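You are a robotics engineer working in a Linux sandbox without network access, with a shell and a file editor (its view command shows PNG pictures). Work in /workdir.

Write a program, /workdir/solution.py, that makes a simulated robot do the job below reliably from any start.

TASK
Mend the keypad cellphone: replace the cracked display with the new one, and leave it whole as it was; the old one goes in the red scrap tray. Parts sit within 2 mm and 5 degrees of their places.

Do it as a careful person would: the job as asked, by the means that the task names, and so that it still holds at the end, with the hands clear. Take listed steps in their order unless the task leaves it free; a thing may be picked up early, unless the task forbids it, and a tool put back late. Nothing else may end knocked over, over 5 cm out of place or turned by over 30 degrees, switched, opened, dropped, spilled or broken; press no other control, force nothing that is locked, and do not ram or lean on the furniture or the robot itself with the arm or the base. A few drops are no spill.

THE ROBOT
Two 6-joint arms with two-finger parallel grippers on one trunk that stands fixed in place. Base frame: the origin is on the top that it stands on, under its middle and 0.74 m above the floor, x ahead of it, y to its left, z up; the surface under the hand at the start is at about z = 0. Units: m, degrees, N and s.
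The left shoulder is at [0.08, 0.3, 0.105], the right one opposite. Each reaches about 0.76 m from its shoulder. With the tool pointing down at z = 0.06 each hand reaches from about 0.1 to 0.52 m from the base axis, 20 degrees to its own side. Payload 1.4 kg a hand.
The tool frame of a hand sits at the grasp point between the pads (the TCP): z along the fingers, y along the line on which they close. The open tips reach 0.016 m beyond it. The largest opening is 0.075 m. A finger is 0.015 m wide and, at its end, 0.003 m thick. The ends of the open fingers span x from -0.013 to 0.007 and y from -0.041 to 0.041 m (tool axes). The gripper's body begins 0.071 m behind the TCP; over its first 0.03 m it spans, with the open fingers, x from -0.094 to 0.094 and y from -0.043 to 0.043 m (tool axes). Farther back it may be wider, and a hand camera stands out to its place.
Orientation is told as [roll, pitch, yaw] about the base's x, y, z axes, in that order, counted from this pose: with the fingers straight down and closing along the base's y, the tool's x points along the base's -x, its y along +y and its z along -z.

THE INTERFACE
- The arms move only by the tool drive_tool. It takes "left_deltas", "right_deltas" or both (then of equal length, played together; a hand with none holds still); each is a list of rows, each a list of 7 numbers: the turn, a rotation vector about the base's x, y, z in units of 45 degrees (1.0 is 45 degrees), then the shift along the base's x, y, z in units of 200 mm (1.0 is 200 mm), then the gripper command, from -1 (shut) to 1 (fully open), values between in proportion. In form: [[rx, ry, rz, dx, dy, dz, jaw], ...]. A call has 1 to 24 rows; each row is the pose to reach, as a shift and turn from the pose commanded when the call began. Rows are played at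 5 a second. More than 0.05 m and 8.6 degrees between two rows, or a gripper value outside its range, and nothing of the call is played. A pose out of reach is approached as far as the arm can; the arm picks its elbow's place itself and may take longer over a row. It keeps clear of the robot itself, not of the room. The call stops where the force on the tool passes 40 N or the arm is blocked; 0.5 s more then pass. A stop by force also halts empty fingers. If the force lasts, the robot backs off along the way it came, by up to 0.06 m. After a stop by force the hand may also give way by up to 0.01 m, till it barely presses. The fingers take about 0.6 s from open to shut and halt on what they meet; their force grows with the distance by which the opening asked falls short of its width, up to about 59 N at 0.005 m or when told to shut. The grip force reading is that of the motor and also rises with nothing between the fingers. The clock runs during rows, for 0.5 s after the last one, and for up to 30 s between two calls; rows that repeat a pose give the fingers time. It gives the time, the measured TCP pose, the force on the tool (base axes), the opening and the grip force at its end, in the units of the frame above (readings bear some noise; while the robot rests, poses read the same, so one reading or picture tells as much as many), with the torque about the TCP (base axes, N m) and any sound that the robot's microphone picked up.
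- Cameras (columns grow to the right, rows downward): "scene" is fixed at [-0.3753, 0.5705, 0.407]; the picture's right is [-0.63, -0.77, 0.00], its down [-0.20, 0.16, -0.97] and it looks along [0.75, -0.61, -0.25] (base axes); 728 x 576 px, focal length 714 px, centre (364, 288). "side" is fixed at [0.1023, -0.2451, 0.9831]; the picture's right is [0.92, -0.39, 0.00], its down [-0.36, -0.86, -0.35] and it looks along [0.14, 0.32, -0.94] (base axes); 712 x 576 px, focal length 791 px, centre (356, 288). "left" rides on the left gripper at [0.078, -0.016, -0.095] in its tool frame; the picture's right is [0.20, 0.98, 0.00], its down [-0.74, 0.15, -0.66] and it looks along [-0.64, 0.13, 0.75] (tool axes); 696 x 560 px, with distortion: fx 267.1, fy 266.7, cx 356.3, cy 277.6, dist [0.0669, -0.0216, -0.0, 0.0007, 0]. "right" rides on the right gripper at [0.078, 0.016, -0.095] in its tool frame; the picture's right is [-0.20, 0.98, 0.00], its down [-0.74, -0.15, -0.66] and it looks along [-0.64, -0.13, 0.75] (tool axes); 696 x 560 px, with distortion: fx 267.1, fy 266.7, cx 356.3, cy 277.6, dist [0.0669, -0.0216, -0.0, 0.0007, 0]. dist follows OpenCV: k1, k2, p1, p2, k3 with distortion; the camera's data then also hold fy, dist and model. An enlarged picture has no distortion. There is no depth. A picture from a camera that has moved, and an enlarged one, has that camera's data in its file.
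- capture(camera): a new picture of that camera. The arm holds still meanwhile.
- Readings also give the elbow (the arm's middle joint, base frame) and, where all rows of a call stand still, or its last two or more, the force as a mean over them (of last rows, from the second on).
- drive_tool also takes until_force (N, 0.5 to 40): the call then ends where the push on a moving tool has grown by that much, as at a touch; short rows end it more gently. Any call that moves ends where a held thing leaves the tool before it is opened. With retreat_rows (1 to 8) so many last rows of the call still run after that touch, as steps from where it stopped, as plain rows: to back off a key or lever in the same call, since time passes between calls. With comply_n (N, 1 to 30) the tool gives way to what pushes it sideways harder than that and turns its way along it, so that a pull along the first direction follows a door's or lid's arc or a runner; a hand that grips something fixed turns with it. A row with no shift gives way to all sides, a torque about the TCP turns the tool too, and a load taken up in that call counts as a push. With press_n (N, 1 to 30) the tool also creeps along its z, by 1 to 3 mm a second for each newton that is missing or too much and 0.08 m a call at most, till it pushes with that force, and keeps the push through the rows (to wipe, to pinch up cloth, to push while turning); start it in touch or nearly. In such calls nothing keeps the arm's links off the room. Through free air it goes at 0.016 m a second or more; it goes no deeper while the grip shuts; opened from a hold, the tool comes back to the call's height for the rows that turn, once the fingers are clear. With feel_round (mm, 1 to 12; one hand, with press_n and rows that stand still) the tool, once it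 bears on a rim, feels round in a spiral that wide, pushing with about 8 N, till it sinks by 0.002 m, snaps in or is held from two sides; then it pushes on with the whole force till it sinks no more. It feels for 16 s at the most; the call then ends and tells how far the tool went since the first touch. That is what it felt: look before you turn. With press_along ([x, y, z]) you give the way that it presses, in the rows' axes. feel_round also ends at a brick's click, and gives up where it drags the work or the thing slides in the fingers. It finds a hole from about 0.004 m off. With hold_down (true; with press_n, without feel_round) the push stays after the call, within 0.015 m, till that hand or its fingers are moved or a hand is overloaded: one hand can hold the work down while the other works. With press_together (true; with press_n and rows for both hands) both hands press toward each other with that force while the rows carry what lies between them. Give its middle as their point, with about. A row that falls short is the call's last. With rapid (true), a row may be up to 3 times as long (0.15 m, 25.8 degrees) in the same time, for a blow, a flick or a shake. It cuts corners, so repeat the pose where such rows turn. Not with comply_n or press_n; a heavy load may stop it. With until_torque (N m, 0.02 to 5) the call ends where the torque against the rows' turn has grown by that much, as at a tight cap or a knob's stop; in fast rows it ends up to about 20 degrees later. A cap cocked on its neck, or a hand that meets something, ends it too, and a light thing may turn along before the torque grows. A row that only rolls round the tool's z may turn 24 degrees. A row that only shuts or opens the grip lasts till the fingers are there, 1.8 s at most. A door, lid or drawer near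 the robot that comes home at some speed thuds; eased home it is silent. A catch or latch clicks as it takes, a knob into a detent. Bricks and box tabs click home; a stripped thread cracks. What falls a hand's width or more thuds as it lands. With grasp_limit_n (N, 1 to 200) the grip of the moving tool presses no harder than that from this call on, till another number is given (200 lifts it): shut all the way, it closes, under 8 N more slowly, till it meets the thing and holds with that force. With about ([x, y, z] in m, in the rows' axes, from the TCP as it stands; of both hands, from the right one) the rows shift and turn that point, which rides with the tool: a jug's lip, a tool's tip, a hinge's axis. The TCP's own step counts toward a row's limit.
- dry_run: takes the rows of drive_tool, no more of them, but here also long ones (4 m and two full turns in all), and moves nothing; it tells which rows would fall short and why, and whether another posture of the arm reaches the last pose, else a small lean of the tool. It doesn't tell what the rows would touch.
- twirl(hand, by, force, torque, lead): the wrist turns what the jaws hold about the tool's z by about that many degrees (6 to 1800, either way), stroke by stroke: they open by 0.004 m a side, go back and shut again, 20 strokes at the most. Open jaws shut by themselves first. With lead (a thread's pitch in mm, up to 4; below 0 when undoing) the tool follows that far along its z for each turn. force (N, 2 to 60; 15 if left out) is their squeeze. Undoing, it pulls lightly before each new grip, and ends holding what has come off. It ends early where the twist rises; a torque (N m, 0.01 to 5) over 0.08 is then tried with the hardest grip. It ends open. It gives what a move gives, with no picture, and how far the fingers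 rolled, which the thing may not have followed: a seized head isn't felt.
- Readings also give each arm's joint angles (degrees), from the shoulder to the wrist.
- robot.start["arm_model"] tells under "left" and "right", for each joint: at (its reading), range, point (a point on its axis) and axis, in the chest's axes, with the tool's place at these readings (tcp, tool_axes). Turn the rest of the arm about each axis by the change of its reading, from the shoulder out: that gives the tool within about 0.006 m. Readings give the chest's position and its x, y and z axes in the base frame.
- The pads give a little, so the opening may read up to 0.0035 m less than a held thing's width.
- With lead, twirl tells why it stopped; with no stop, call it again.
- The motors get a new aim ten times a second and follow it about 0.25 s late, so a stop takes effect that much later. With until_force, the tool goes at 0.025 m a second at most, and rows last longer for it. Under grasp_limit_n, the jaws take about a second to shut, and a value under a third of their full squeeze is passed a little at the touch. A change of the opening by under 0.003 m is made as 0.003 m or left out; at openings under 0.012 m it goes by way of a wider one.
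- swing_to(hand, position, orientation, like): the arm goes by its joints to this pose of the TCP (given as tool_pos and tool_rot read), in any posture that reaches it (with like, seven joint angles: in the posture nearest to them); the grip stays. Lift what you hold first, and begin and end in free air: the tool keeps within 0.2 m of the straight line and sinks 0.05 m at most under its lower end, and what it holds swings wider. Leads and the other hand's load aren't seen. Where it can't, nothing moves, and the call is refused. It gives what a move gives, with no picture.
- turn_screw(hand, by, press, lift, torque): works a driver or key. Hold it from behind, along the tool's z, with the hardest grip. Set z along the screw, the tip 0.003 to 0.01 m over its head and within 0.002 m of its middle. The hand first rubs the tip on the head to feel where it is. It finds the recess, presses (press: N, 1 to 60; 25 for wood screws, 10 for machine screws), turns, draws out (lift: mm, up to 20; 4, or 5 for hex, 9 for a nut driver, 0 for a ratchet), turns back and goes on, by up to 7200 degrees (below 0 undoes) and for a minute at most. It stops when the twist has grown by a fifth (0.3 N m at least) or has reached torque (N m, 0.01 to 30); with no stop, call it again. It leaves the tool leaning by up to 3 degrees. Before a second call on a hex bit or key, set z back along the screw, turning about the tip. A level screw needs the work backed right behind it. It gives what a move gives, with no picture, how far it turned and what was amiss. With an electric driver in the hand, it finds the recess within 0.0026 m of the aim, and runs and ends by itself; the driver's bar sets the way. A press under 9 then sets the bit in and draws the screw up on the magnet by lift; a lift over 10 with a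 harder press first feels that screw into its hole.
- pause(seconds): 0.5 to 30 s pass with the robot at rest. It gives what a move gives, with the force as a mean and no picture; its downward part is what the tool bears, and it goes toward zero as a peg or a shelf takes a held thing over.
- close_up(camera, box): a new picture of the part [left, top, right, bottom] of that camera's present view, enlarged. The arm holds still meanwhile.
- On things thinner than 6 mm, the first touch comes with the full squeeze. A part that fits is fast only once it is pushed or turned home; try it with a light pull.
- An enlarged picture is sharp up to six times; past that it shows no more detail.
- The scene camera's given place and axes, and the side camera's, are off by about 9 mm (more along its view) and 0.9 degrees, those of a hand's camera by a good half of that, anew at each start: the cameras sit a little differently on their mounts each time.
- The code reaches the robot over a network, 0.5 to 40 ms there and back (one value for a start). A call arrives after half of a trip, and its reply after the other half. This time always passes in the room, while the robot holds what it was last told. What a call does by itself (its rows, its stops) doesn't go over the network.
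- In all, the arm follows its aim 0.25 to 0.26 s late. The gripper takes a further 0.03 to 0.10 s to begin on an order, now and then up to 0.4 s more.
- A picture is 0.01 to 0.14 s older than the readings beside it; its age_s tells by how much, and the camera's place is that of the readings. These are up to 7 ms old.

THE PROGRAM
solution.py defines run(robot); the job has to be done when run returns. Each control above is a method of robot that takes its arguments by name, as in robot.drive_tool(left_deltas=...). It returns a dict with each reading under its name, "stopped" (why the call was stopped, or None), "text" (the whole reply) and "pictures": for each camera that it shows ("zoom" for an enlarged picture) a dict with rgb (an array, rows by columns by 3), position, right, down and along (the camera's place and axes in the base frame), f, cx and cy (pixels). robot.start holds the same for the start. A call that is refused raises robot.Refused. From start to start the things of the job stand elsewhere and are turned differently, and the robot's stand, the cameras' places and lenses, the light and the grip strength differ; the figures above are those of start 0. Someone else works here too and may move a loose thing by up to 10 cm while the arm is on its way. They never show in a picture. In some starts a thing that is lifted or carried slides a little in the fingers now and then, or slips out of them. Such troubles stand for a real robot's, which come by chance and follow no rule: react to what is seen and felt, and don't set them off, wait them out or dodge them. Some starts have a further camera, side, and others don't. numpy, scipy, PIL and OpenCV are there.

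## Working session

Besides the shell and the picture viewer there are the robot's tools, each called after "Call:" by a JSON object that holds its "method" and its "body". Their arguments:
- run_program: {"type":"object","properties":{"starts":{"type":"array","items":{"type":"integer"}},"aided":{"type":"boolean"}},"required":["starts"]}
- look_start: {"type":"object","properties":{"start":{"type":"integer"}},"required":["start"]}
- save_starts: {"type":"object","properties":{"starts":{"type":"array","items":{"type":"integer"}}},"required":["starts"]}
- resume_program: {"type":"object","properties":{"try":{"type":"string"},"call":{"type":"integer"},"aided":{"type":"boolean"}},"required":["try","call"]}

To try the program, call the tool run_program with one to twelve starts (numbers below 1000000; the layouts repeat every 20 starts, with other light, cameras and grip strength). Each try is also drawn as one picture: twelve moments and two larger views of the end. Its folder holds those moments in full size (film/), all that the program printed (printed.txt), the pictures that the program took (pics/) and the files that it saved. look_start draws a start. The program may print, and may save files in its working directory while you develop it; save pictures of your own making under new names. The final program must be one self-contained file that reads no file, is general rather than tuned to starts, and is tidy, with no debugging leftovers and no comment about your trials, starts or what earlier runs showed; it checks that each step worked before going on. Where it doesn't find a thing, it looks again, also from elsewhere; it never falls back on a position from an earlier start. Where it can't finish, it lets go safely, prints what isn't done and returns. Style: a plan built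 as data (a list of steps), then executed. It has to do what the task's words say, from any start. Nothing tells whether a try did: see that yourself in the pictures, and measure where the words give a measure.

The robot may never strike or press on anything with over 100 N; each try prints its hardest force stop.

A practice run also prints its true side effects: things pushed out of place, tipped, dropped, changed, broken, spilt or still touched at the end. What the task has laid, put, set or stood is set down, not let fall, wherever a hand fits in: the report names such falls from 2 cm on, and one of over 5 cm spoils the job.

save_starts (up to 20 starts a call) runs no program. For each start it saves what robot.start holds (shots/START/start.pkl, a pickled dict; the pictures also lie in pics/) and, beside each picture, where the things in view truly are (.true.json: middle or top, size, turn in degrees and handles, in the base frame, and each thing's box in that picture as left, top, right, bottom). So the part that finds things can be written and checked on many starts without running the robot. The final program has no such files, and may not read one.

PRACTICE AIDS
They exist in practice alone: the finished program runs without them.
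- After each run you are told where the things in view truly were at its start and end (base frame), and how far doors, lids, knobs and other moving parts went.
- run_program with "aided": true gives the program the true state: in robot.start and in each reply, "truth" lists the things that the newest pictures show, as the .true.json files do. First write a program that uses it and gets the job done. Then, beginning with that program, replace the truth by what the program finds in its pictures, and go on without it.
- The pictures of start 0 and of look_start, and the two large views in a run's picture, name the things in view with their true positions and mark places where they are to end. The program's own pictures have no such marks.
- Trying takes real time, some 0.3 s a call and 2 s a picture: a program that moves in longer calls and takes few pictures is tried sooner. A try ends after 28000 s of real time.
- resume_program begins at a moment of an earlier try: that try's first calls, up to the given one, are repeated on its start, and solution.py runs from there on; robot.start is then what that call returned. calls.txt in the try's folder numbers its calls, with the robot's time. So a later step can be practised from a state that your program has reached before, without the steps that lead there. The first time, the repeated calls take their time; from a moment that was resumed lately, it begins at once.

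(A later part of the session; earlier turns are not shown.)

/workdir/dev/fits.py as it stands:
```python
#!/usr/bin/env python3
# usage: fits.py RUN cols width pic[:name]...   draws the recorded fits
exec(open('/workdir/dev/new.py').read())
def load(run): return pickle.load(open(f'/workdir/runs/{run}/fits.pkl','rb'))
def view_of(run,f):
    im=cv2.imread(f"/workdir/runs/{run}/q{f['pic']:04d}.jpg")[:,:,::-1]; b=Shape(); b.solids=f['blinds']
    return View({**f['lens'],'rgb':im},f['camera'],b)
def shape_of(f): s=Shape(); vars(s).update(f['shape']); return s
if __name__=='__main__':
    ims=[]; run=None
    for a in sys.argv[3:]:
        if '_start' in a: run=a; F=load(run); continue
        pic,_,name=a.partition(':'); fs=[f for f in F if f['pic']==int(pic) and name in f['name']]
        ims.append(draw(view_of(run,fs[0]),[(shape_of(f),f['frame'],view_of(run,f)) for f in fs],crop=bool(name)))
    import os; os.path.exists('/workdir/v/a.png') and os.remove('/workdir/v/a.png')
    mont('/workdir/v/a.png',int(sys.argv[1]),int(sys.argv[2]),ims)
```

View /workdir/runs/013_start11/film.png

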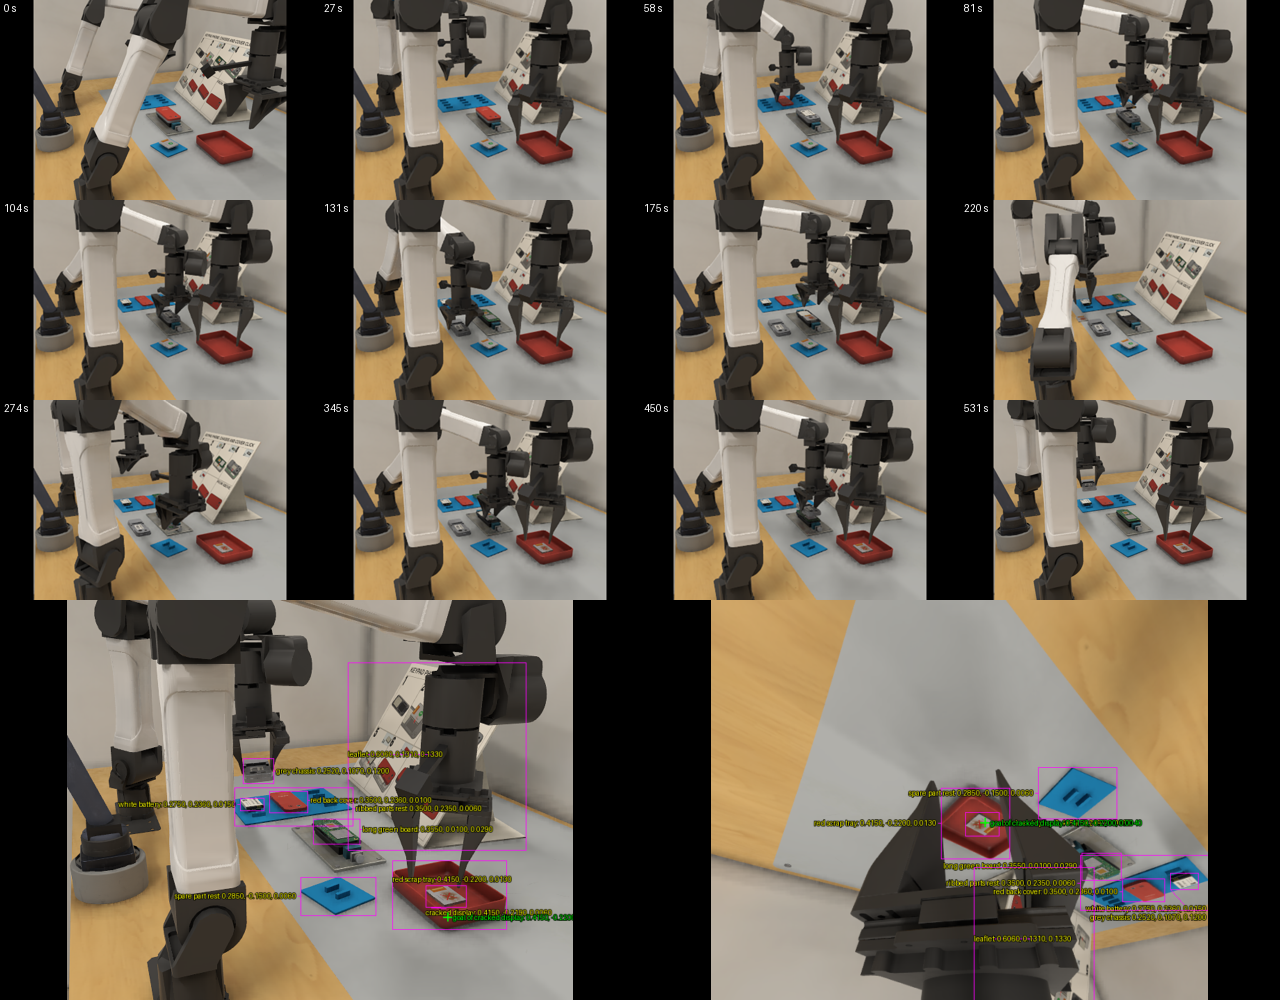

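```bash
cd /workdir; sed -n 284,434p runs/013_start11/log.txt | cut -c1-250
```

```text
 211 == put_in new display t=249.0
 211 -- obtain new display left t=249.0
 211 -- pick_up new display left t=249.0
 211 -- close_in right new display  t=249.0
 212    r 5x[0.00 0.00 42.90 0.00 0.00 0.00]  T [416.80 -213.90 79.80 -1.00 -2.80 89.90] F [0.6, -0.6, -2.1] gap 49.1  
 213    r 24x[-106.94 62.27 0.16 -0.76 5.43 -132.07]  T [305.40 -152.30 82.60 -0.10 1.60 -40.60] F [3.6, 0.6, 1.3] gap 49.1  
 214    r 12x[-28.93 7.60 0.04 -1.22 0.77 -34.83]  T [279.10 -143.20 83.50 -1.00 0.90 -76.70] F [3.0, 1.0, 0.2] gap 49.1  
 215   search q215 new display 0.96/167 moved [2.23 5.24 4.76 1.82 0.70 0.13] at [286.26 -144.94 14.98 0.75 1.43 -76.99] 0.3s
 216    r 5x[6.86 -2.90 -25.94 0.91 -1.59 -0.33]  T [286.50 -146.30 57.40 0.50 1.30 -77.50] F [-0.9, 1.3, 1.1] gap 49.1  
 217   track q217 new display 1.00/138 moved [2.16 0.07 -1.48 0.14 -0.33 -0.13] at [286.83 -146.99 13.45 0.89 1.10 -77.13] 0.0s
 218    r 5x[0.02 -1.30 -16.36 -0.11 -0.43 0.36]  T [286.00 -146.60 41.60 0.70 1.30 -77.40] F [-0.3, 0.7, 1.2] gap 49.1  
 219   track q219 new display 1.00/138 moved [-0.32 -0.50 -0.23 0.02 -0.03 0.02] at [286.27 -146.78 13.22 0.91 1.07 -77.11] 0.0s
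 220    r 3x[0.03 -0.65 -6.79 -0.17 -0.25 0.29]  T [284.80 -148.00 34.30 1.10 1.00 -77.00] F [0.8, -0.2, 1.5] gap 49.1  
 221   track q221 new display 1.00/167 moved [-0.58 0.20 0.64 0.12 0.21 0.21] at [286.33 -146.18 13.88 1.03 1.28 -76.89] 0.0s
 222    r 3x[1.26 1.26 1.17 0.26 0.13 0.11]  T [287.20 -147.50 34.00 1.00 1.00 -76.90] F [-3.1, -1.0, -0.1] gap 49.1  
 223   track q223 new display 1.00/138 moved [0.66 -0.24 -0.42 -0.13 -0.23 -0.12] at [286.25 -146.87 13.43 0.89 1.06 -77.01] 0.0s
 224    r 3x[-1.15 0.25 -2.97 0.03 0.12 -0.11]  T [285.80 -147.50 32.10 0.80 1.00 -76.90] F [1.1, 0.1, 1.2] gap 49.1  
 225   track q225 new display 1.00/167 moved [-0.77 -0.22 0.29 -0.04 0.30 -0.02] at [285.86 -146.17 13.73 0.85 1.36 -77.02] 0.0s
 226    r 3x[-0.10 0.86 -0.77 0.36 0.04 -0.12]  T [285.80 -147.20 31.60 0.90 1.10 -76.90] F [-0.4, 0.8, 1.2] gap 49.1  
 227   track q227 new display 1.00/167 moved [-0.25 -0.21 0.08 -0.02 0.07 0.01] at [285.60 -145.98 13.82 0.82 1.43 -77.01] 0.0s
 227 -- grasp right new display t=267.5
 228    r 3x[0.00 0.00 0.00 0.00 0.00 0.00] {'grasp_limit_n': 20} T [285.60 -147.40 30.50 1.00 1.10 -76.90] F [1.0, 0.5, 1.8] gap 34.1  
 228 -- lift right t=269.6
 229    r 9x[-0.25 -0.83 29.99 0.00 0.00 0.00]  T [286.90 -148.10 59.00 1.50 1.20 -77.10] F [-0.1, 0.4, -2.1] gap 34.1  
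 230   search q230 new display 1.00/131 moved [0.12 -0.02 0.28 -0.88 0.14 0.05] at [287.04 -146.75 42.60 0.44 1.67 -77.16] 0.2s
 230 -- free_spot right left t=271.9
 230 -- lay right t=271.9
 231    r 5x[0.00 0.00 21.00 -0.00 -0.00 -0.00]  T [286.60 -147.00 79.60 1.40 1.20 -76.90] F [0.9, 0.6, -1.2] gap 34.1  
 232    r 17x[-76.74 250.34 0.40 -0.17 -0.49 31.38]  T [209.10 104.50 83.70 2.00 1.40 -45.10] F [-1.4, -4.9, -0.6] gap 34.1  
 233    r 5x[0.76 -1.16 -49.21 -0.60 -0.23 -0.41]  T [208.50 101.80 35.70 1.10 0.90 -45.30] F [-0.8, 0.0, 1.5] gap 34.1  
 234    r 20x[0.06 0.62 -24.99 0.00 0.00 0.00] {'until_force': 5} T [208.50 101.50 23.90 1.10 1.00 -45.30] F [-0.5, -2.4, 1.7] gap 34.1 stopped in row 12 (right hand): the force on the tool changed by as much as was asked; the commanded pose now lies
 234 -- release right t=282.8
 235    r 3x[0.00 0.00 0.00 0.00 0.00 0.00]  T [208.50 102.00 24.10 1.20 0.90 -45.50] F [-1.4, -2.9, -1.7] gap 45.0  
 236    r 5x[0.31 -0.34 17.99 0.00 0.00 0.00]  T [209.50 102.70 39.90 1.10 0.90 -45.50] F [-0.3, -0.6, -1.2] gap 45.0  
 237   search q237 new display 0.93/138 moved [-0.09 -0.26 0.55 1.37 0.44 -0.04] at [207.63 102.47 8.04 1.41 1.91 -45.41] 0.2s
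 237 -- pick_up new display left t=285.7
 237 -- close_in left new display  t=285.7
 238    r 5x[0.00 0.00 40.10 0.00 0.00 0.00]  T [208.90 101.30 79.20 1.00 0.80 -45.50] F [-0.8, 0.3, -1.3] gap 45.0  
 239    r 24x[114.61 -418.50 37.58 -1.19 -0.95 87.96]  T [325.20 -317.70 120.10 -0.20 -0.40 40.90] F [3.5, -0.4, 1.1] gap 45.0  
 240    r 7x[-17.30 -26.31 3.22 -0.02 0.10 7.54]  T [307.70 -342.80 122.40 0.00 -0.20 49.10] F [3.8, 0.6, 1.0] gap 45.0  
 241    l 15x[-99.27 -239.45 -41.70 3.01 0.73 3.68]  T [206.60 101.70 80.20 0.80 2.10 -45.90] F [0.7, -0.6, 0.5] gap 49.1  
 242   search q242 new display 0.99/138 moved [3.99 -4.68 -7.90 -3.61 -1.01 0.61] at [207.05 96.67 -0.10 -2.18 0.88 -44.82] 0.2s
 243    l 5x[2.06 -4.34 -37.74 -2.96 1.27 1.16]  T [210.10 98.80 43.30 -1.00 0.80 -44.40] F [0.4, -0.1, 1.5] gap 49.1  
 244   track q244 new display 0.98/138 moved [0.72 1.08 0.86 0.12 0.36 0.29] at [208.36 96.94 0.70 -2.06 1.26 -44.54] 0.0s
 245    l 5x[-0.62 -1.58 -15.02 -0.43 1.07 -0.12]  T [208.80 97.50 28.20 -2.00 1.30 -44.10] F [-0.4, -0.4, 0.8] gap 49.1  
 246   track q246 new display 0.95/138 moved [0.11 0.54 -0.13 -0.13 0.14 0.06] at [208.81 97.24 0.55 -2.19 1.40 -44.48] 0.0s
 247    l 3x[0.96 -0.04 -6.07 -0.06 0.20 -0.38]  T [209.50 97.50 22.10 -2.30 1.60 -44.30] F [-2.1, 2.5, -0.5] gap 49.1  
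 248   track q248 new display 0.99/138 moved [0.13 0.26 0.21 0.05 0.05 -0.07] at [209.09 97.34 0.75 -2.14 1.45 -44.55] 0.0s
 249    l 3x[0.37 -0.01 -3.77 0.01 -0.22 -0.26]  T [210.30 96.90 18.80 -2.30 1.30 -44.80] F [-1.2, -0.3, 1.5] gap 49.1  
 250   track q250 new display 0.99/167 moved [0.26 -0.15 -0.16 0.08 -0.01 -0.03] at [209.17 97.04 0.59 -2.06 1.44 -44.58] 0.0s
 251    l 3x[-0.38 0.28 -0.62 0.27 -0.07 0.22]  T [209.80 96.70 18.10 -2.30 1.40 -44.90] F [-0.4, 0.4, 1.6] gap 49.1  
 252   track q252 new display 0.98/167 moved [-0.34 -0.47 0.06 -0.01 0.05 -0.06] at [208.60 96.95 0.68 -2.07 1.49 -44.64] 0.0s
 252 -- grasp left new display t=305.6
 253    l 3x[0.00 0.00 0.00 0.00 0.00 0.00] {'grasp_limit_n': 20} T [209.60 97.50 16.90 -2.30 1.50 -44.90] F [-1.6, 1.0, 1.6] gap 34.1  
 253 -- lift left t=307.7
 254    l 9x[1.32 0.22 29.97 0.00 0.00 0.00]  T [212.10 96.90 44.10 -2.30 1.30 -44.60] F [0.6, -1.0, -0.9] gap 34.1  
 255   search q255 new display 0.99/130 moved [0.25 0.42 -0.00 -0.33 0.02 -0.09] at [211.61 96.43 27.85 -2.40 1.31 -44.43] 0.2s
 256    l 5x[0.00 0.00 35.90 -0.00 -0.00 0.00]  T [211.70 97.40 80.00 -2.30 1.40 -44.70] F [0.3, -0.9, -2.7] gap 34.1  
 257    l 12x[143.25 -102.04 0.00 -2.07 -0.71 -46.03]  T [302.40 25.10 84.20 -2.30 -0.50 -74.70] F [-1.6, 0.6, 0.3] gap 14.3 stopped in row 7 (left hand): the held thing left the tool; the commanded pose is now the measured one ['stopped in row 7 (le
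 257 !! Lost('the new display slipped from the fingers')
 257 truth new display [260.0, 50.0, 14.0] -58.0 0; grey chassis [250.0, 3.0, 6.0] -91.0 0; red back cover [350.0, 236.0, 10.0] -90.0 0; spare part rest [285.0, -150.0, 6.0] -76.0 0; red scrap tray [415.0, -220.0, 13.0] -90.0 0; ribbed parts rest [35
 257 == recover  t=313.9
 257 -- find new display t=313.9
 258    l 9x[-64.25 71.92 45.80 0.44 -2.35 -34.00]  T [238.00 95.20 129.70 -0.30 -0.20 -108.30] F [2.1, -2.9, -0.1] gap 0.0  
 259   search q259 new display 0.93/138 moved [37.65 29.61 7.86 -0.28 -1.74 49.53] at [254.62 50.21 7.72 -2.75 -0.82 -58.75] 0.3s
 259 truth new display [260.0, 50.0, 14.0] -58.0 0; grey chassis [250.0, 3.0, 6.0] -91.0 0; red back cover [350.0, 236.0, 10.0] -90.0 0; cracked display [415.0, -219.0, 6.0] -90.0 0; red scrap tray [415.0, -220.0, 13.0] -90.0 0; ribbed parts rest [35
 259 == put_in new display t=316.2
 259 -- obtain new display left t=316.2
 259 -- pick_up new display left t=316.2
 259 -- close_in left new display  t=316.2
 260    l 12x[17.21 -44.34 -49.70 -0.92 2.44 49.52]  T [255.50 55.10 80.20 -2.00 -0.30 -59.90] F [-2.4, 3.1, -0.7] gap 48.6  
 261   search q261 new display 0.96/138 moved [-0.76 3.41 4.17 0.48 0.97 0.48] at [257.28 52.78 11.71 -2.28 0.17 -58.31] 0.2s
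 262    l 5x[3.29 -1.54 -25.92 0.26 0.48 1.58]  T [259.40 52.80 55.60 -2.30 0.00 -58.30] F [-0.5, 0.1, 0.8] gap 48.6  
 263   track q263 new display 1.00/138 moved [0.01 0.80 0.61 0.15 0.53 -0.07] at [257.99 53.20 12.29 -2.13 0.69 -58.41] 0.0s
 264    l 5x[-0.36 0.66 -15.73 0.68 0.22 -0.11]  T [258.90 53.50 40.20 -2.40 0.50 -58.20] F [-0.7, -0.4, 1.4] gap 48.6  
 265   track q265 new display 0.99/138 moved [-0.17 0.43 0.28 -0.21 0.09 0.02] at [258.28 53.57 12.56 -2.34 0.78 -58.39] 0.0s
 266    l 3x[0.28 0.29 -6.06 0.27 0.10 -0.19]  T [257.70 53.30 33.80 -2.40 0.80 -58.40] F [-3.1, 2.4, -0.1] gap 48.6  
 267   track q267 new display 0.99/138 moved [0.42 -0.79 0.22 -0.01 0.02 -0.18] at [257.83 52.80 12.81 -2.35 0.79 -58.57] 0.0s
 268    l 3x[0.88 -0.33 -3.41 0.02 -0.05 -0.17]  T [259.20 52.60 30.40 -2.40 0.90 -58.20] F [-1.0, 0.9, 1.6] gap 48.6  
 269   track q269 new display 0.99/138 moved [-0.23 0.88 -0.01 -0.04 0.06 0.18] at [258.47 53.46 12.76 -2.39 0.86 -58.39] 0.0s
 269 -- grasp left new display t=325.5
 270    l 3x[0.00 0.00 0.00 0.00 0.00 0.00] {'grasp_limit_n': 20} T [259.50 52.40 29.60 -2.40 1.10 -58.30] F [-1.8, 1.7, 0.6] gap 34.1  
 270 -- lift left t=327.6
 271    l 9x[1.30 0.27 29.97 0.00 0.00 0.00]  T [260.70 52.40 56.70 -2.40 1.10 -58.20] F [-0.4, -0.9, -1.6] gap 34.1  
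 272   search q272 new display 0.99/122 moved [0.22 -0.43 0.15 -0.90 0.15 -0.24] at [259.42 53.05 40.02 -3.29 1.00 -58.54] 0.2s
 273    l 5x[0.00 0.00 23.30 -0.00 0.00 0.00]  T [260.60 52.50 80.00 -2.40 1.00 -58.20] F [-0.1, -0.7, -2.2] gap 34.1  
 274    l 9x[94.16 -58.41 0.00 -1.38 -1.18 -32.03]  SEAT [3.29 -3.85 43.59 0.06 -0.80 0.60] F [-4.0, 5.9, -2.9] gap 34.1  
 275   search q275 new display 0.99/122 moved [0.63 0.20 -0.85 -0.14 -0.57 0.01] at [352.45 -8.56 66.33 -2.62 -2.07 -89.91] 0.2s
 275   search q275 phone 0.91/412 moved [-0.90 -0.16 -0.64 -0.45 0.10 0.12] at [353.21 13.43 -0.42 -2.98 -0.62 -90.46] 0.4s
 276    l 5x[2.67 3.94 -29.31 1.45 0.36 -0.55]  SEAT [-1.82 -1.22 14.18 -0.45 0.54 0.08] F [-4.5, 4.9, -0.9] gap 34.1  
 277   search q277 new display 0.98/122 moved [-0.23 0.01 0.49 0.38 -0.19 0.06] at [353.85 -2.12 37.44 -3.04 -0.27 -90.33] 0.3s
 277   track q277 phone 0.88/433 moved [-0.30 0.93 0.26 0.38 0.18 0.07] at [354.16 13.73 -0.21 -2.60 -0.44 -90.40] 0.1s
 278    l 5x[1.29 -1.90 -10.23 -0.17 -0.44 -0.06]  SEAT [-0.02 2.17 4.93 -0.04 -0.33 -0.06] F [0.7, -0.7, 1.1] gap 34.1  
 279   search q279 new display 1.00/121 moved [-0.23 -0.04 0.28 -0.24 0.35 0.00] at [357.44 -3.83 28.01 -2.88 -0.42 -90.45] 0.2s
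 279   track q279 phone 0.87/437 moved [0.04 0.50 0.29 0.16 -0.10 -0.11] at [354.67 13.69 0.06 -2.44 -0.54 -90.50] 0.0s
 279 MISS [-0.25 1.74 4.88 -0.43 0.12 0.06] [ 0.7 -0.7  1.1]
 280    l 3x[-1.89 -0.20 -0.50 -0.13 -0.43 -0.05]  SEAT [-0.64 -0.12 2.31 -0.33 0.43 -0.13] F [3.0, -4.0, 1.1] gap 34.1  
 281   search q281 new display 1.00/121 moved [0.00 0.04 0.06 0.21 0.50 0.08] at [355.52 -3.44 25.58 -2.57 0.39 -90.60] 0.2s
 281   track q281 phone 0.87/432 moved [1.02 -0.91 0.58 0.04 -0.04 -0.09] at [353.78 12.68 0.69 -2.41 -0.59 -90.59] 0.0s
 281 MISS [-1.64 0.87 1.78 -0.17 0.97 0.03] [ 3.  -4.   1.1]
 282    l 3x[-0.83 -1.32 2.59 -0.98 -0.15 0.01]  SEAT [-1.18 -0.03 2.33 0.23 0.48 -0.19] F [4.6, -5.6, -0.1] gap 34.1  
 283   search q283 new display 0.98/121 moved [0.09 0.05 -0.14 0.21 -0.12 0.08] at [354.68 -3.98 26.02 -1.96 -0.22 -90.72] 0.1s
 283   track q283 phone 0.88/432 moved [0.45 -0.20 -0.06 -0.08 -0.11 -0.12] at [353.57 12.23 0.65 -2.48 -0.70 -90.70] 0.0s
 283 MISS [-1.49 0.22 2.21 0.53 0.48 0.00] [ 4.6 -5.6 -0.1]
 284    l 3x[0.01 -1.33 2.12 -0.47 0.53 0.01]  SEAT [0.63 1.06 4.21 0.53 -0.22 0.08] F [3.2, -2.5, 0.0] gap 34.1  
 285   search q285 new display 0.97/121 moved [-0.20 -0.01 0.25 0.05 0.21 0.03] at [355.57 -5.88 28.26 -1.90 -0.71 -90.60] 0.2s
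 285   track q285 phone 0.87/436 moved [-0.66 -0.15 -0.17 -0.12 0.01 0.08] at [353.42 12.89 0.47 -2.60 -0.69 -90.63] 0.0s
 285 MISS [1.08 1.11 4.64 0.70 -0.03 0.03] [ 3.2 -2.5  0. ]
 286    l 3x[-0.91 1.08 -0.31 0.03 0.70 -0.04]  SEAT [0.89 1.28 5.46 0.40 -0.03 0.03] F [-1.0, 1.5, -1.5] gap 34.1  
 287   search q287 new display 0.99/121 moved [0.15 -0.00 -0.16 -0.04 -0.14 -0.05] at [355.78 -5.83 28.91 -2.24 -0.86 -90.65] 0.2s
 287   track q287 phone 0.88/434 moved [-0.38 0.84 -0.12 -0.08 0.05 0.17] at [354.26 13.26 0.31 -2.69 -0.63 -90.46] 0.0s
 287 MISS [1.39 0.34 5.43 0.45 -0.21 -0.19] [-1.   1.5 -1.5]
 288    l 3x[-0.25 1.32 -1.14 0.23 0.45 0.18]  SEAT [-0.95 -1.23 3.39 -0.05 -0.12 0.01] F [3.9, -4.4, 1.1] gap 34.1  
 289   search q289 new display 1.00/121 moved [0.01 -0.04 -0.02 -0.17 -0.04 -0.06] at [354.09 -3.51 26.89 -2.91 -0.80 -90.50] 0.2s
 289   track q289 phone 0.88/429 moved [-0.39 -0.10 -0.13 0.15 -0.11 0.05] at [354.16 13.65 0.17 -2.54 -0.74 -90.40] 0.0s
 289 MISS [-0.50 -1.12 3.47 -0.38 -0.05 -0.10] [ 3.9 -4.4  1.1]
 290    l 3x[1.04 -0.51 0.79 0.05 -0.38 0.10]  SEAT [0.79 0.84 6.54 -0.07 -0.25 -0.01] F [-4.3, 4.4, -0.3] gap 34.1  
 291   search q291 new display 1.00/121 moved [-0.12 0.01 0.18 0.04 0.14 0.00] at [356.19 -4.64 30.07 -2.57 -0.86 -90.41] 0.2s
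 291   track q291 phone 0.88/439 moved [-0.16 -0.16 -0.13 -0.06 0.25 0.01] at [353.99 13.81 0.05 -2.59 -0.49 -90.41] 0.0s
 291 MISS [0.69 0.98 6.94 0.03 -0.37 -0.02] [-4.3  4.4 -0.3]
 292    l 3x[-1.08 0.57 -2.60 0.37 0.02 -0.00]  SEAT [-1.66 -1.73 3.44 -0.48 0.13 -0.09] F [0.4, -0.9, 1.1] gap 34.1  
 293   search q293 new display 1.00/121 moved [0.06 0.00 -0.10 -0.10 -0.09 -0.02] at [353.35 -2.36 26.58 -3.17 -0.45 -90.52] 0.1s
 293   track q293 phone 0.88/429 moved [0.96 0.01 0.14 0.11 -0.23 -0.10] at [354.00 12.85 0.19 -2.48 -0.72 -90.49] 0.0s
 293 MISS [-2.45 -1.66 3.14 -0.68 0.28 -0.01] [ 0.4 -0.9  1.1]
 294    l 3x[1.49 -2.37 1.12 -0.28 -0.68 0.04]  SEAT [2.23 0.74 5.88 -0.08 -0.31 -0.24] F [-4.9, 5.6, -1.5] gap 34.1  
 295   search q295 new display 0.99/121 moved [0.23 0.03 -0.31 0.21 -0.20 0.05] at [355.83 -7.27 28.96 -2.35 -1.24 -90.66] 0.1s
 295   track q295 phone 0.87/439 moved [0.64 -0.87 -0.57 -0.09 0.19 -0.21] at [353.11 12.21 -0.33 -2.57 -0.54 -90.71] 0.0s
 295 MISS [1.72 1.66 6.20 0.21 -0.70 0.02] [-4.9  5.6 -1.5]
 296    l 3x[-1.66 1.52 -1.85 0.70 0.21 -0.05]  SEAT [-0.11 -0.55 3.82 0.21 0.11 -0.25] F [-1.7, 2.5, -0.8] gap 34.1  
 297   search q297 new display 0.98/121 moved [-0.22 0.00 0.33 -0.01 0.19 0.06] at [353.56 -5.21 26.99 -2.37 -0.25 -90.91] 0.1s
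 297   track q297 phone 0.87/430 moved [-0.21 -0.01 0.55 0.06 0.05 -0.03] at [353.12 12.43 0.22 -2.51 -0.49 -90.75] 0.0s
 297 MISS [-0.14 -0.50 3.62 0.14 0.25 -0.16] [-1.7  2.5 -0.8]
 298    l 3x[0.43 -0.09 -2.52 -0.24 0.14 0.17]  SEAT [-0.76 0.32 2.26 0.04 0.24 0.04] F [-1.3, 2.4, -0.4] gap 34.1  
 299   search q299 new display 0.99/121 moved [-0.03 -0.00 -0.03 -0.07 0.02 -0.04] at [354.32 -4.59 25.55 -2.54 -0.23 -90.76] 0.2s
 299   track q299 phone 0.88/429 moved [-0.57 0.67 -0.71 -0.05 -0.03 0.21] at [353.77 12.99 -0.53 -2.56 -0.51 -90.53] 0.0s
 299 MISS [-0.20 -0.44 2.93 0.02 0.28 -0.21] [-1.3  2.4 -0.4]
 300    l 3x[0.33 -0.14 -2.51 -0.28 0.02 0.22]  SEAT [0.11 -0.15 0.94 0.02 0.19 -0.22] F [-3.6, 4.0, 0.0] gap 34.1  
 301   search q301 new display 0.99/121 moved [-0.00 -0.00 0.02 0.02 0.00 0.04] at [354.52 -4.91 23.57 -2.51 -0.33 -90.72] 0.2s
 301   track q301 phone 0.88/429 moved [0.00 -0.08 -0.07 -0.02 -0.08 -0.02] at [353.68 12.99 -0.59 -2.58 -0.59 -90.55] 0.0s
 301 MISS [0.13 -0.07 1.00 0.07 0.27 -0.16] [-3.6  4.   0. ]
 302    l 3x[-0.02 0.19 -2.50 -0.26 0.07 0.17]  SEAT [-0.53 0.70 -0.26 0.17 0.06 0.03] F [4.5, -5.0, 9.1] gap 34.1  
 303   search q303 new display 1.00/121 moved [0.13 -0.03 -0.09 0.08 -0.63 -0.14] at [355.21 -4.40 22.19 -2.33 -1.16 -90.64] 0.2s
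 303   track q303 phone 0.87/428 moved [-0.57 0.64 -0.11 -0.06 -0.02 0.19] at [354.32 13.54 -0.73 -2.65 -0.59 -90.36] 0.0s
 303 MISS [0.18 -0.05 -0.25 0.31 -0.55 -0.30] [ 4.5 -5.   9.1]
 303 -- release left t=355.2
 304    l 3x[0.00 0.00 0.00 0.00 0.00 0.00]  T [355.80 -4.90 39.30 -1.80 -0.80 -90.40] F [2.1, -2.7, 7.7] gap 38.5  
 305    l 5x[0.74 0.36 17.98 0.00 0.00 0.00]  T [356.00 -5.20 43.00 -2.60 -0.20 -90.20] F [-9.9, 13.0, -24.6] gap 38.5  
 306   track q306 new display 0.99/167 moved [-0.41 -0.40 4.16 0.14 0.45 -0.01] at [354.98 -3.91 26.35 -2.19 -0.71 -90.66] 0.0s
 306   track q306 phone 0.86/432 moved [0.21 -0.08 3.31 0.27 -0.17 0.00] at [354.40 13.37 2.58 -2.38 -0.76 -90.35] 0.0s
 306 SEATED new display [-0.41 -0.29 0.55 0.19 0.07 -0.32]
 306 truth new display [355.0, -8.0, 25.0] -90.0 0; grey chassis [250.0, 3.0, 6.0] -91.0 0; red back cover [350.0, 236.0, 10.0] -90.0 0; cracked display [415.0, -219.0, 6.0] -90.0 0; spare part rest [285.0, -150.0, 6.0] -76.0 0; red scrap tray [415.0
```

```bash
cd /workdir; sed -n '/^# ---- development only/,$p' solution.py | tail -n +88 | head -60; python3 dev/fits.py 2 900 013_start11 301 362 393 28
```

```text
Traceback (most recent call last):
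  File "/workdir/dev/fits.py", line 14, in <module>
    ims.append(draw(view_of(run,fs[0]),[(shape_of(f),f['frame'],view_of(run,f)) for f in fs],crop=bool(name)))
                                ~~^^^
IndexError: list index out of range
```

View /workdir/v/a.png

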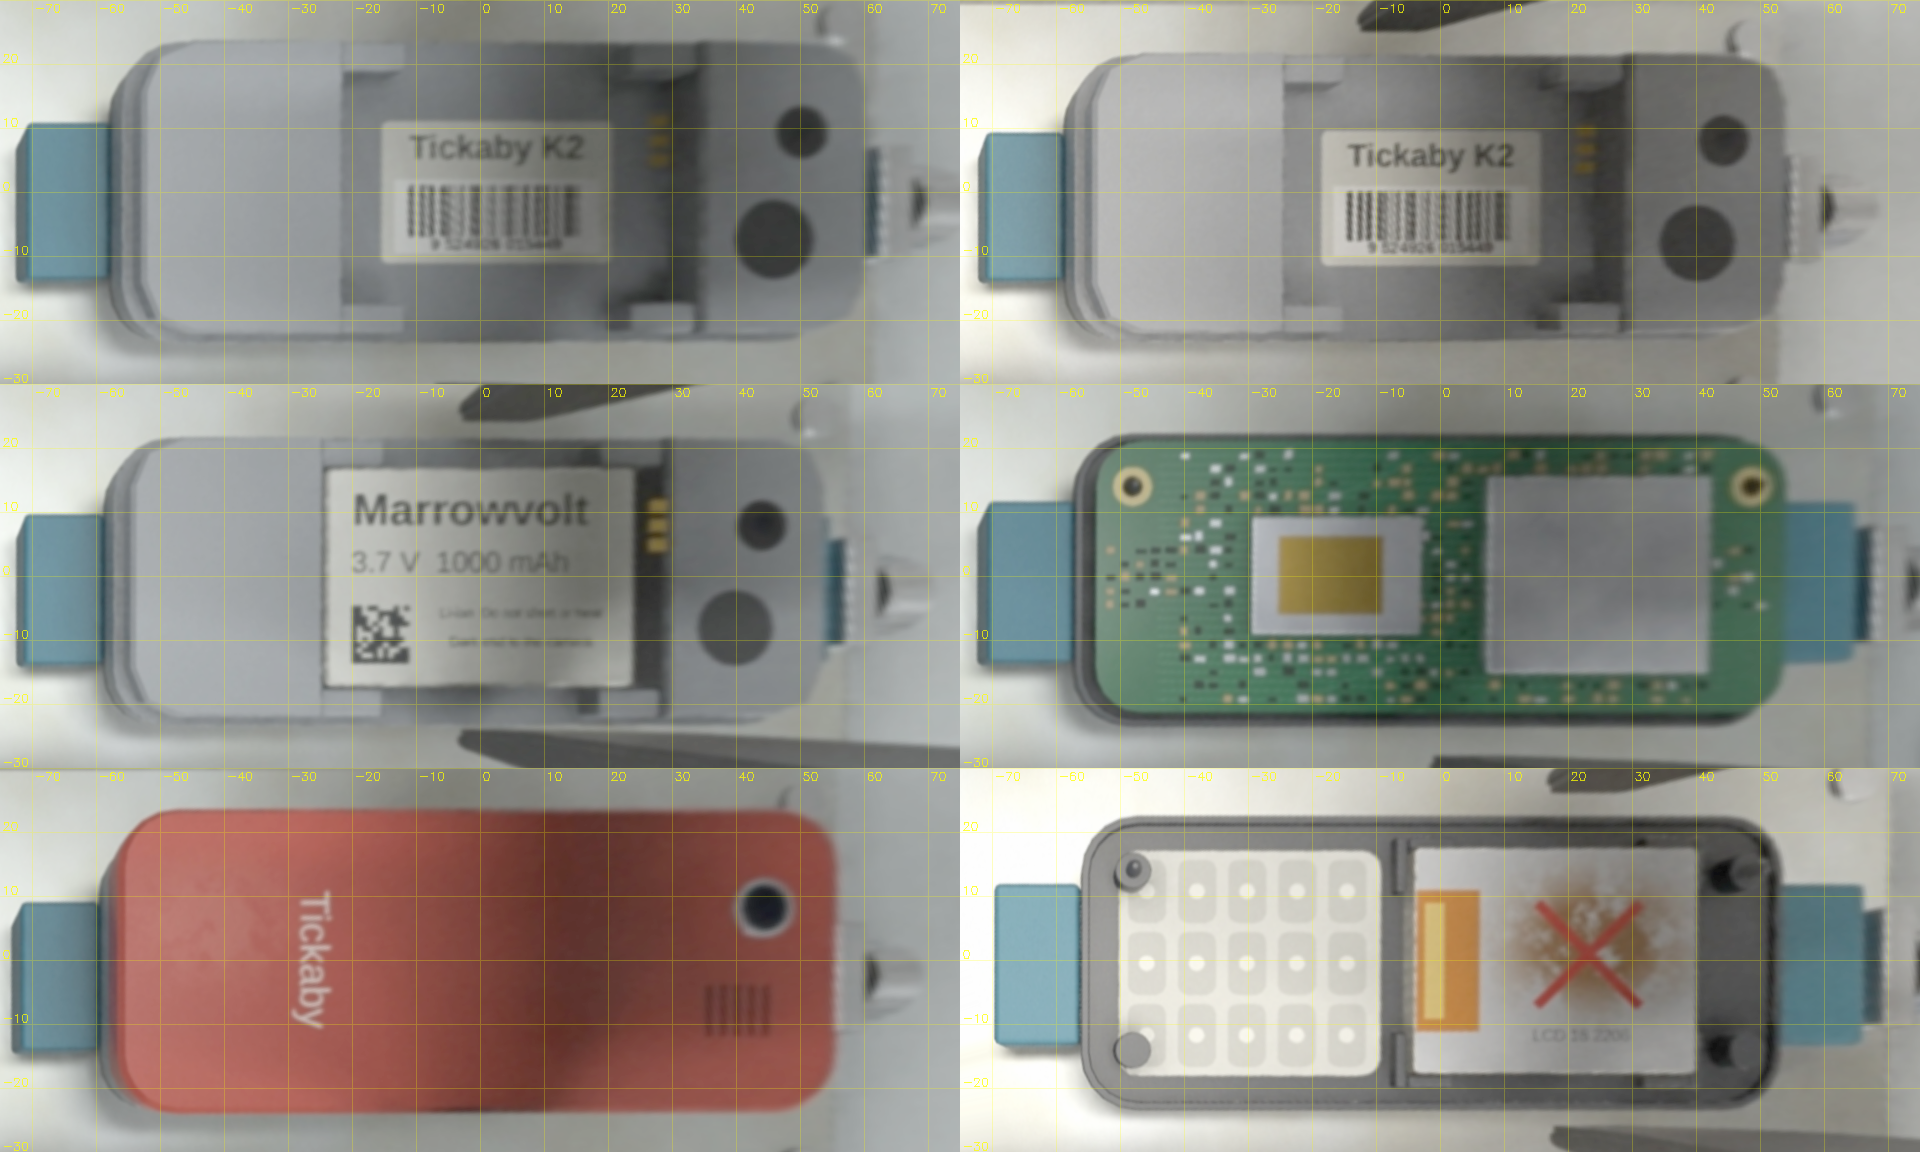

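```bash
cd /workdir; tail -42 solution.py | cut -c1-200; sed -n 435,579p runs/013_start11/log.txt | grep -v "search\|track" | cut -c1-170 | tail -62
```

```text
    def look(self, points=None):
        """A picture of the hand's camera: enlarged to these points, or else whole."""
        if points is None:
            picture = self.robot.capture(camera=self.side)["pictures"][self.side]
        else:
            local = apply(inv(self.tool @ self.mount), points)
            rays = local[:, :2] / np.maximum(local[:, 2:], 10)
            rays *= 1 + self.lens["dist"][0] * np.minimum((rays ** 2).sum(1, keepdims=True), 1)
            pixels = rays * self.lens["f"] + (self.lens["cx"], self.lens["cy"])
            low = np.clip(pixels.min(0), 0, self.size - 60)
            corners = [int(edge) for edge in (*low, *np.clip(pixels.max(0), low + 60, self.size))]
            picture = self.robot.close_up(camera=self.side, box=corners)["pictures"]["zoom"]
        return View(picture, self.tool @ self.mount, gripper(round(self.gap, 1)).placed(self.tool))

    def calibrate(self):
        """Find how the camera sits on the hand, from a picture of the open fingers."""
        view = self.look(apply(self.tool, cuboid((40, 110, 50), 4) - (5, 0, 32)))
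        view.blinds = Shape()
        fit = view.track(gripper(round(self.gap, 1)), self.tool, (6, 6, 6, 0.4, 0.4, 0.4), within=9)
        if fit.share < 0.7:
            raise Trouble(f"the {self.side} camera does not show the fingers clearly")
        self.mount = inv(fit.frame) @ view.camera


import pickle
def run(robot):
    arm=Arm(robot,'left'); arm.move(arm.chain.frame(0,270,130)@DOWN); rng=np.random.default_rng(1); out=[]
    for r in (410,280):
        arm.move(arm.chain.frame(-45,r,75,yaw=-45)@DOWN); arm.jaws(50)
        for mode in ('three','ramp','one','dither','updown','tiny'):
            c=np.zeros(6); T0=arm.tool
            for k in range(36):
                d=np.r_[rng.normal(0,1.2,3),rng.normal(0,.25,3)]-0.3*c
                if mode=='tiny': d=d*.25
                if mode in('three','tiny'): rows=[d*.6,d,d]
                if mode=='ramp': rows=[d*min(1,i/8) for i in range(1,11)]
                if mode=='one': rows=[d]
                if mode=='dither': rows=[d+np.array([.7,0,.7,0,0,0])*a for a in (3,-3,2,-2,1,-1,.5,0,0)]
                if mode=='updown': rows=[d+np.array([0,0,1,0,0,0])*a for a in (4,6,5,4,3,2,1,0,0)]
                rep=robot.drive_tool(left_deltas=[[*map(float,m[3:]/45),*map(float,m[:3]/200),1/3] for m in rows]); arm.read(rep); c=c+d
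                out.append(dict(r=r,mode=mode,d=d,c=c,T=arm.tool,T0=T0,F=arm.force,tq=rep['left_torque'],q=rep['left_joint angles'],t=rep['t']))
    pickle.dump((out,vars(arm.chain)),open('id.pkl','wb'))
 331    l 9x[1.23 1.01 29.96 0.00 0.00 0.00]  T [425.60 238.50 49.50 -2.90 -1.60 -90.30] F [1.3, 0.0, -2.2] gap 41.1  
 333    l 5x[-0.00 0.00 30.50 -0.00 0.00 -0.00]  T [426.10 238.10 80.10 -3.00 -1.60 -90.30] F [1.3, -0.5, -2.3] gap 41.1  
 334    l 14x[-69.87 -223.95 -0.10 1.27 0.86 0.21]  SEAT [-0.04 -1.25 43.71 0.46 -0.24 -0.54] F [-4.8, 4.7, -0.8] gap 41.1  
 336    l 5x[-3.15 -1.27 -26.75 -0.63 -0.15 0.53]  SEAT [-2.00 -0.86 12.36 -0.65 1.00 0.33] F [4.2, -4.7, 0.9] gap 41.1  
 338    l 5x[1.11 -2.49 -5.90 -0.69 -0.79 -0.34]  SEAT [-0.15 -0.34 5.89 -0.09 -0.12 0.14] F [4.8, -4.6, -0.8] gap 41.1  
 339 MISS [-0.75 -1.46 7.48 -0.51 0.67 0.43] [ 4.8 -4.6 -0.8]
 340    l 3x[1.25 -0.66 -1.82 -0.69 -0.51 -0.39]  SEAT [-0.04 -0.36 5.90 -0.00 -0.03 0.50] F [3.0, -3.8, -0.5] gap 41.1  
 341 MISS [1.00 -0.75 5.21 0.43 -0.43 0.22] [ 3.  -3.8 -0.5]
 342    l 3x[0.88 0.90 0.43 0.43 0.42 -0.26]  SEAT [1.57 0.42 6.55 0.53 -0.63 0.21] F [-2.7, 1.5, -1.6] gap 41.1  
 343 MISS [2.48 0.33 6.52 0.27 -0.99 0.24] [-2.7  1.5 -1.6]
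 344    l 3x[-0.28 2.22 -0.86 0.98 0.25 -0.30]  SEAT [1.94 -0.45 6.59 -0.04 -0.38 -0.13] F [-3.5, 3.6, -0.9] gap 41.1  
 345 MISS [1.86 0.00 6.97 0.04 -0.40 -0.06] [-3.5  3.6 -0.9]
 346    l 3x[-0.03 1.74 -1.31 0.40 0.04 0.04]  SEAT [0.47 -0.42 5.58 -0.26 -0.10 -0.05] F [-3.9, 4.0, -1.1] gap 41.1  
 347 MISS [1.10 -0.72 5.47 0.05 -0.20 -0.10] [-3.9  4.  -1.1]
 348    l 3x[0.75 1.04 0.18 0.21 0.05 0.08]  SEAT [-0.01 0.36 5.74 0.05 -0.20 -0.19] F [-0.9, 0.3, -0.1] gap 41.1  
 349 MISS [0.47 -0.23 5.60 -0.03 -0.21 -0.24] [-0.9  0.3 -0.1]
 350    l 3x[0.11 0.37 -2.51 0.22 -0.02 0.23]  SEAT [-0.00 0.06 4.62 -0.22 -0.02 -0.13] F [0.1, -0.3, 1.5] gap 41.1  
 351 MISS [-0.41 0.12 4.85 -0.38 0.09 -0.09] [ 0.1 -0.3  1.5]
 352    l 3x[-0.33 -0.43 -2.48 -0.09 -0.38 0.10]  SEAT [-1.64 -1.78 2.18 -0.39 0.49 -0.17] F [4.3, -4.3, 6.4] gap 41.1  
 353 MISS [-2.97 -1.75 3.81 -0.45 0.72 0.26] [ 4.3 -4.3  6.4]
 354    l 3x[1.55 -2.86 -1.46 -0.73 -0.44 -0.22]  SEAT [-2.17 -2.06 3.37 -0.15 0.72 0.16] F [-2.6, 3.0, 3.2] gap 41.1  
 355 MISS [-3.75 -1.75 4.32 1.28 0.95 0.00] [-2.6  3.   3.2]
 356    l 3x[1.89 -3.60 -2.00 -0.94 1.29 0.02]  SEAT [-3.53 0.49 4.14 0.49 0.73 0.40] F [-4.7, 4.7, 3.0] gap 41.1  
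 357 MISS [-3.09 0.14 2.98 0.08 -0.63 -0.09] [-4.7  4.7  3. ]
 358    l 3x[-0.17 -3.25 -0.59 0.64 0.07 0.06]  SEAT [-0.93 -0.62 2.92 -0.23 -0.02 -0.36] F [-3.4, 4.3, 6.7] gap 41.1  
 359 MISS [-0.70 0.71 2.50 -0.98 -0.18 -0.04] [-3.4  4.3  6.7]
 360    l 3x[-1.08 -0.79 -2.43 0.17 -0.98 0.06]  SEAT [-0.25 1.32 0.30 -0.19 0.22 -0.04] F [2.3, -2.9, 11.0] gap 41.1  
 361 MISS [-0.48 0.65 0.73 1.44 -0.08 -0.14] [ 2.3 -2.9 11. ]
 361 -- release left t=412.2
 362    l 3x[0.00 0.00 0.00 0.00 0.00 0.00]  T [351.70 13.00 40.60 -4.00 0.70 -90.30] F [1.8, -3.8, 11.1] gap 52.8  
 363    l 5x[0.44 0.26 17.99 0.00 0.00 0.00]  T [358.80 5.20 53.60 -2.40 -1.10 -90.30] F [-4.2, 3.7, -0.8] gap 53.3  
 364 SEATED board [-1.75 0.16 1.48 6.33 0.53 0.06]
 364 truth new display [355.0, -8.0, 25.0] -90.0 0; long green board [355.0, 10.0, 29.0] -90.0 0; grey chassis [250.0, 3.0, 6.0] -91.0 0; red back cover [350.0, 236.0, 10
 364 == put_in chassis t=415.4
 364 -- obtain chassis left t=415.4
 364 -- pick_up chassis left t=415.4
 364 -- close_in left chassis  t=415.4
 365    l 5x[0.00 0.00 26.40 -0.00 -0.00 0.00]  T [358.90 5.60 80.80 -2.30 -1.20 -90.30] F [-3.8, 5.6, -2.6] gap 61.1  
 366    l 8x[-108.65 2.31 -0.80 0.87 0.10 -0.45]  T [249.90 8.70 77.20 -3.10 0.10 -91.10] F [2.5, -3.8, 0.4] gap 61.1  
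 368    l 5x[-1.18 -1.72 -33.56 -1.25 -0.91 0.08]  T [248.50 8.00 44.20 -2.40 -1.10 -91.00] F [3.2, -3.9, 0.1] gap 61.1  
 370    l 5x[0.47 -1.63 -15.09 0.73 -0.10 -0.16]  T [247.90 5.40 31.50 -2.10 -1.00 -91.30] F [0.0, 1.7, 0.8] gap 61.1  
 372    l 3x[1.49 1.30 -9.27 0.75 0.10 0.25]  T [249.20 6.70 21.60 -2.10 -0.30 -91.20] F [0.4, 0.9, 1.8] gap 61.1  
 374    l 3x[1.08 0.56 -3.59 0.09 0.18 0.26]  T [251.10 8.10 18.50 -2.50 0.10 -90.70] F [-0.9, 2.9, 1.7] gap 61.1  
 375 -- grasp left chassis t=425.5
 376    l 3x[0.00 0.00 0.00 0.00 0.00 0.00] {'grasp_limit_n': 200} T [251.40 7.50 17.90 -2.40 0.00 -90.60] F [0.2, -1.4, 2.1] gap 46.3  
 376 -- lift left t=427.0
 377    l 9x[1.27 0.13 29.97 0.00 0.00 0.00]  T [252.90 6.80 43.60 -2.40 0.00 -90.50] F [1.1, -1.5, -1.5] gap 46.3  
 379    l 5x[-0.00 0.00 36.40 -0.00 0.00 -0.00]  T [253.80 6.70 80.90 -2.50 0.10 -90.40] F [-0.1, 0.2, -2.3] gap 46.3  
 380    l 7x[101.32 5.05 -0.90 -0.52 0.31 0.12]  SEAT [1.53 -3.35 44.07 0.82 -0.30 0.56] F [0.3, 0.9, 0.6] gap 46.3  
 382    l 5x[1.20 3.17 -26.68 -0.44 1.03 -0.64]  SEAT [-2.72 -1.05 14.09 -0.37 0.85 -0.03] F [1.7, -2.4, 1.0] gap 46.3  
 384    l 5x[2.04 -2.97 -8.72 -0.41 -0.62 0.24]  SEAT [0.69 0.67 8.05 0.08 -0.39 -0.25] F [-0.2, -0.3, 0.4] gap 46.3  
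 385 MISS [0.76 0.76 8.98 -0.08 -0.28 -0.16] [-0.2 -0.3  0.4]
 386    l 3x[-0.94 0.62 -3.25 0.29 -0.08 0.14]  SEAT [0.53 -0.18 5.13 -0.18 -0.08 -0.24] F [0.3, -0.5, 1.6] gap 46.3  
 387 MISS [0.37 0.43 5.26 -0.10 -0.12 -0.15] [ 0.3 -0.5  1.6]
 388    l 3x[-0.58 0.29 -2.48 0.13 -0.10 0.14]  SEAT [-0.34 0.39 2.56 -0.00 0.08 -0.24] F [3.0, -3.7, 5.2] gap 46.3  
 389 MISS [-0.75 -0.26 1.79 0.11 0.13 -0.33] [ 3.  -3.7  5.2]
 390    l 3x[0.16 -0.77 -2.50 -0.11 0.11 0.33]  SEAT [-0.97 0.16 1.32 0.11 0.12 -0.23] F [1.0, -1.0, 6.5] gap 46.3  
 391 MISS [-0.77 -0.09 1.81 0.11 0.13 -0.30] [ 1.  -1.   6.5]
 392    l 3x[-0.01 -0.78 -2.49 -0.11 0.12 0.30]  SEAT [-1.31 0.11 1.03 0.31 0.22 -0.19] F [1.1, -4.1, 10.0] gap 46.3  
 393 MISS [-0.80 0.02 1.43 0.38 0.38 -0.25] [ 1.1 -4.1 10. ]
 394    l 15x[0.00 0.00 0.00 0.00 0.00 0.00] {'press_n': 25} SEAT [-1.96 -1.44 -3.43 0.68 0.28 -0.15] F [0.7, -2.3, 26.8] gap 46.3  ['heard: snap']
 395 !! Lost('the phone is not where it was')
```

```bash
cd /workdir; python3 dev/fits.py 2 900 013_start11 301 349 387 28
```

```text
(no output)
```

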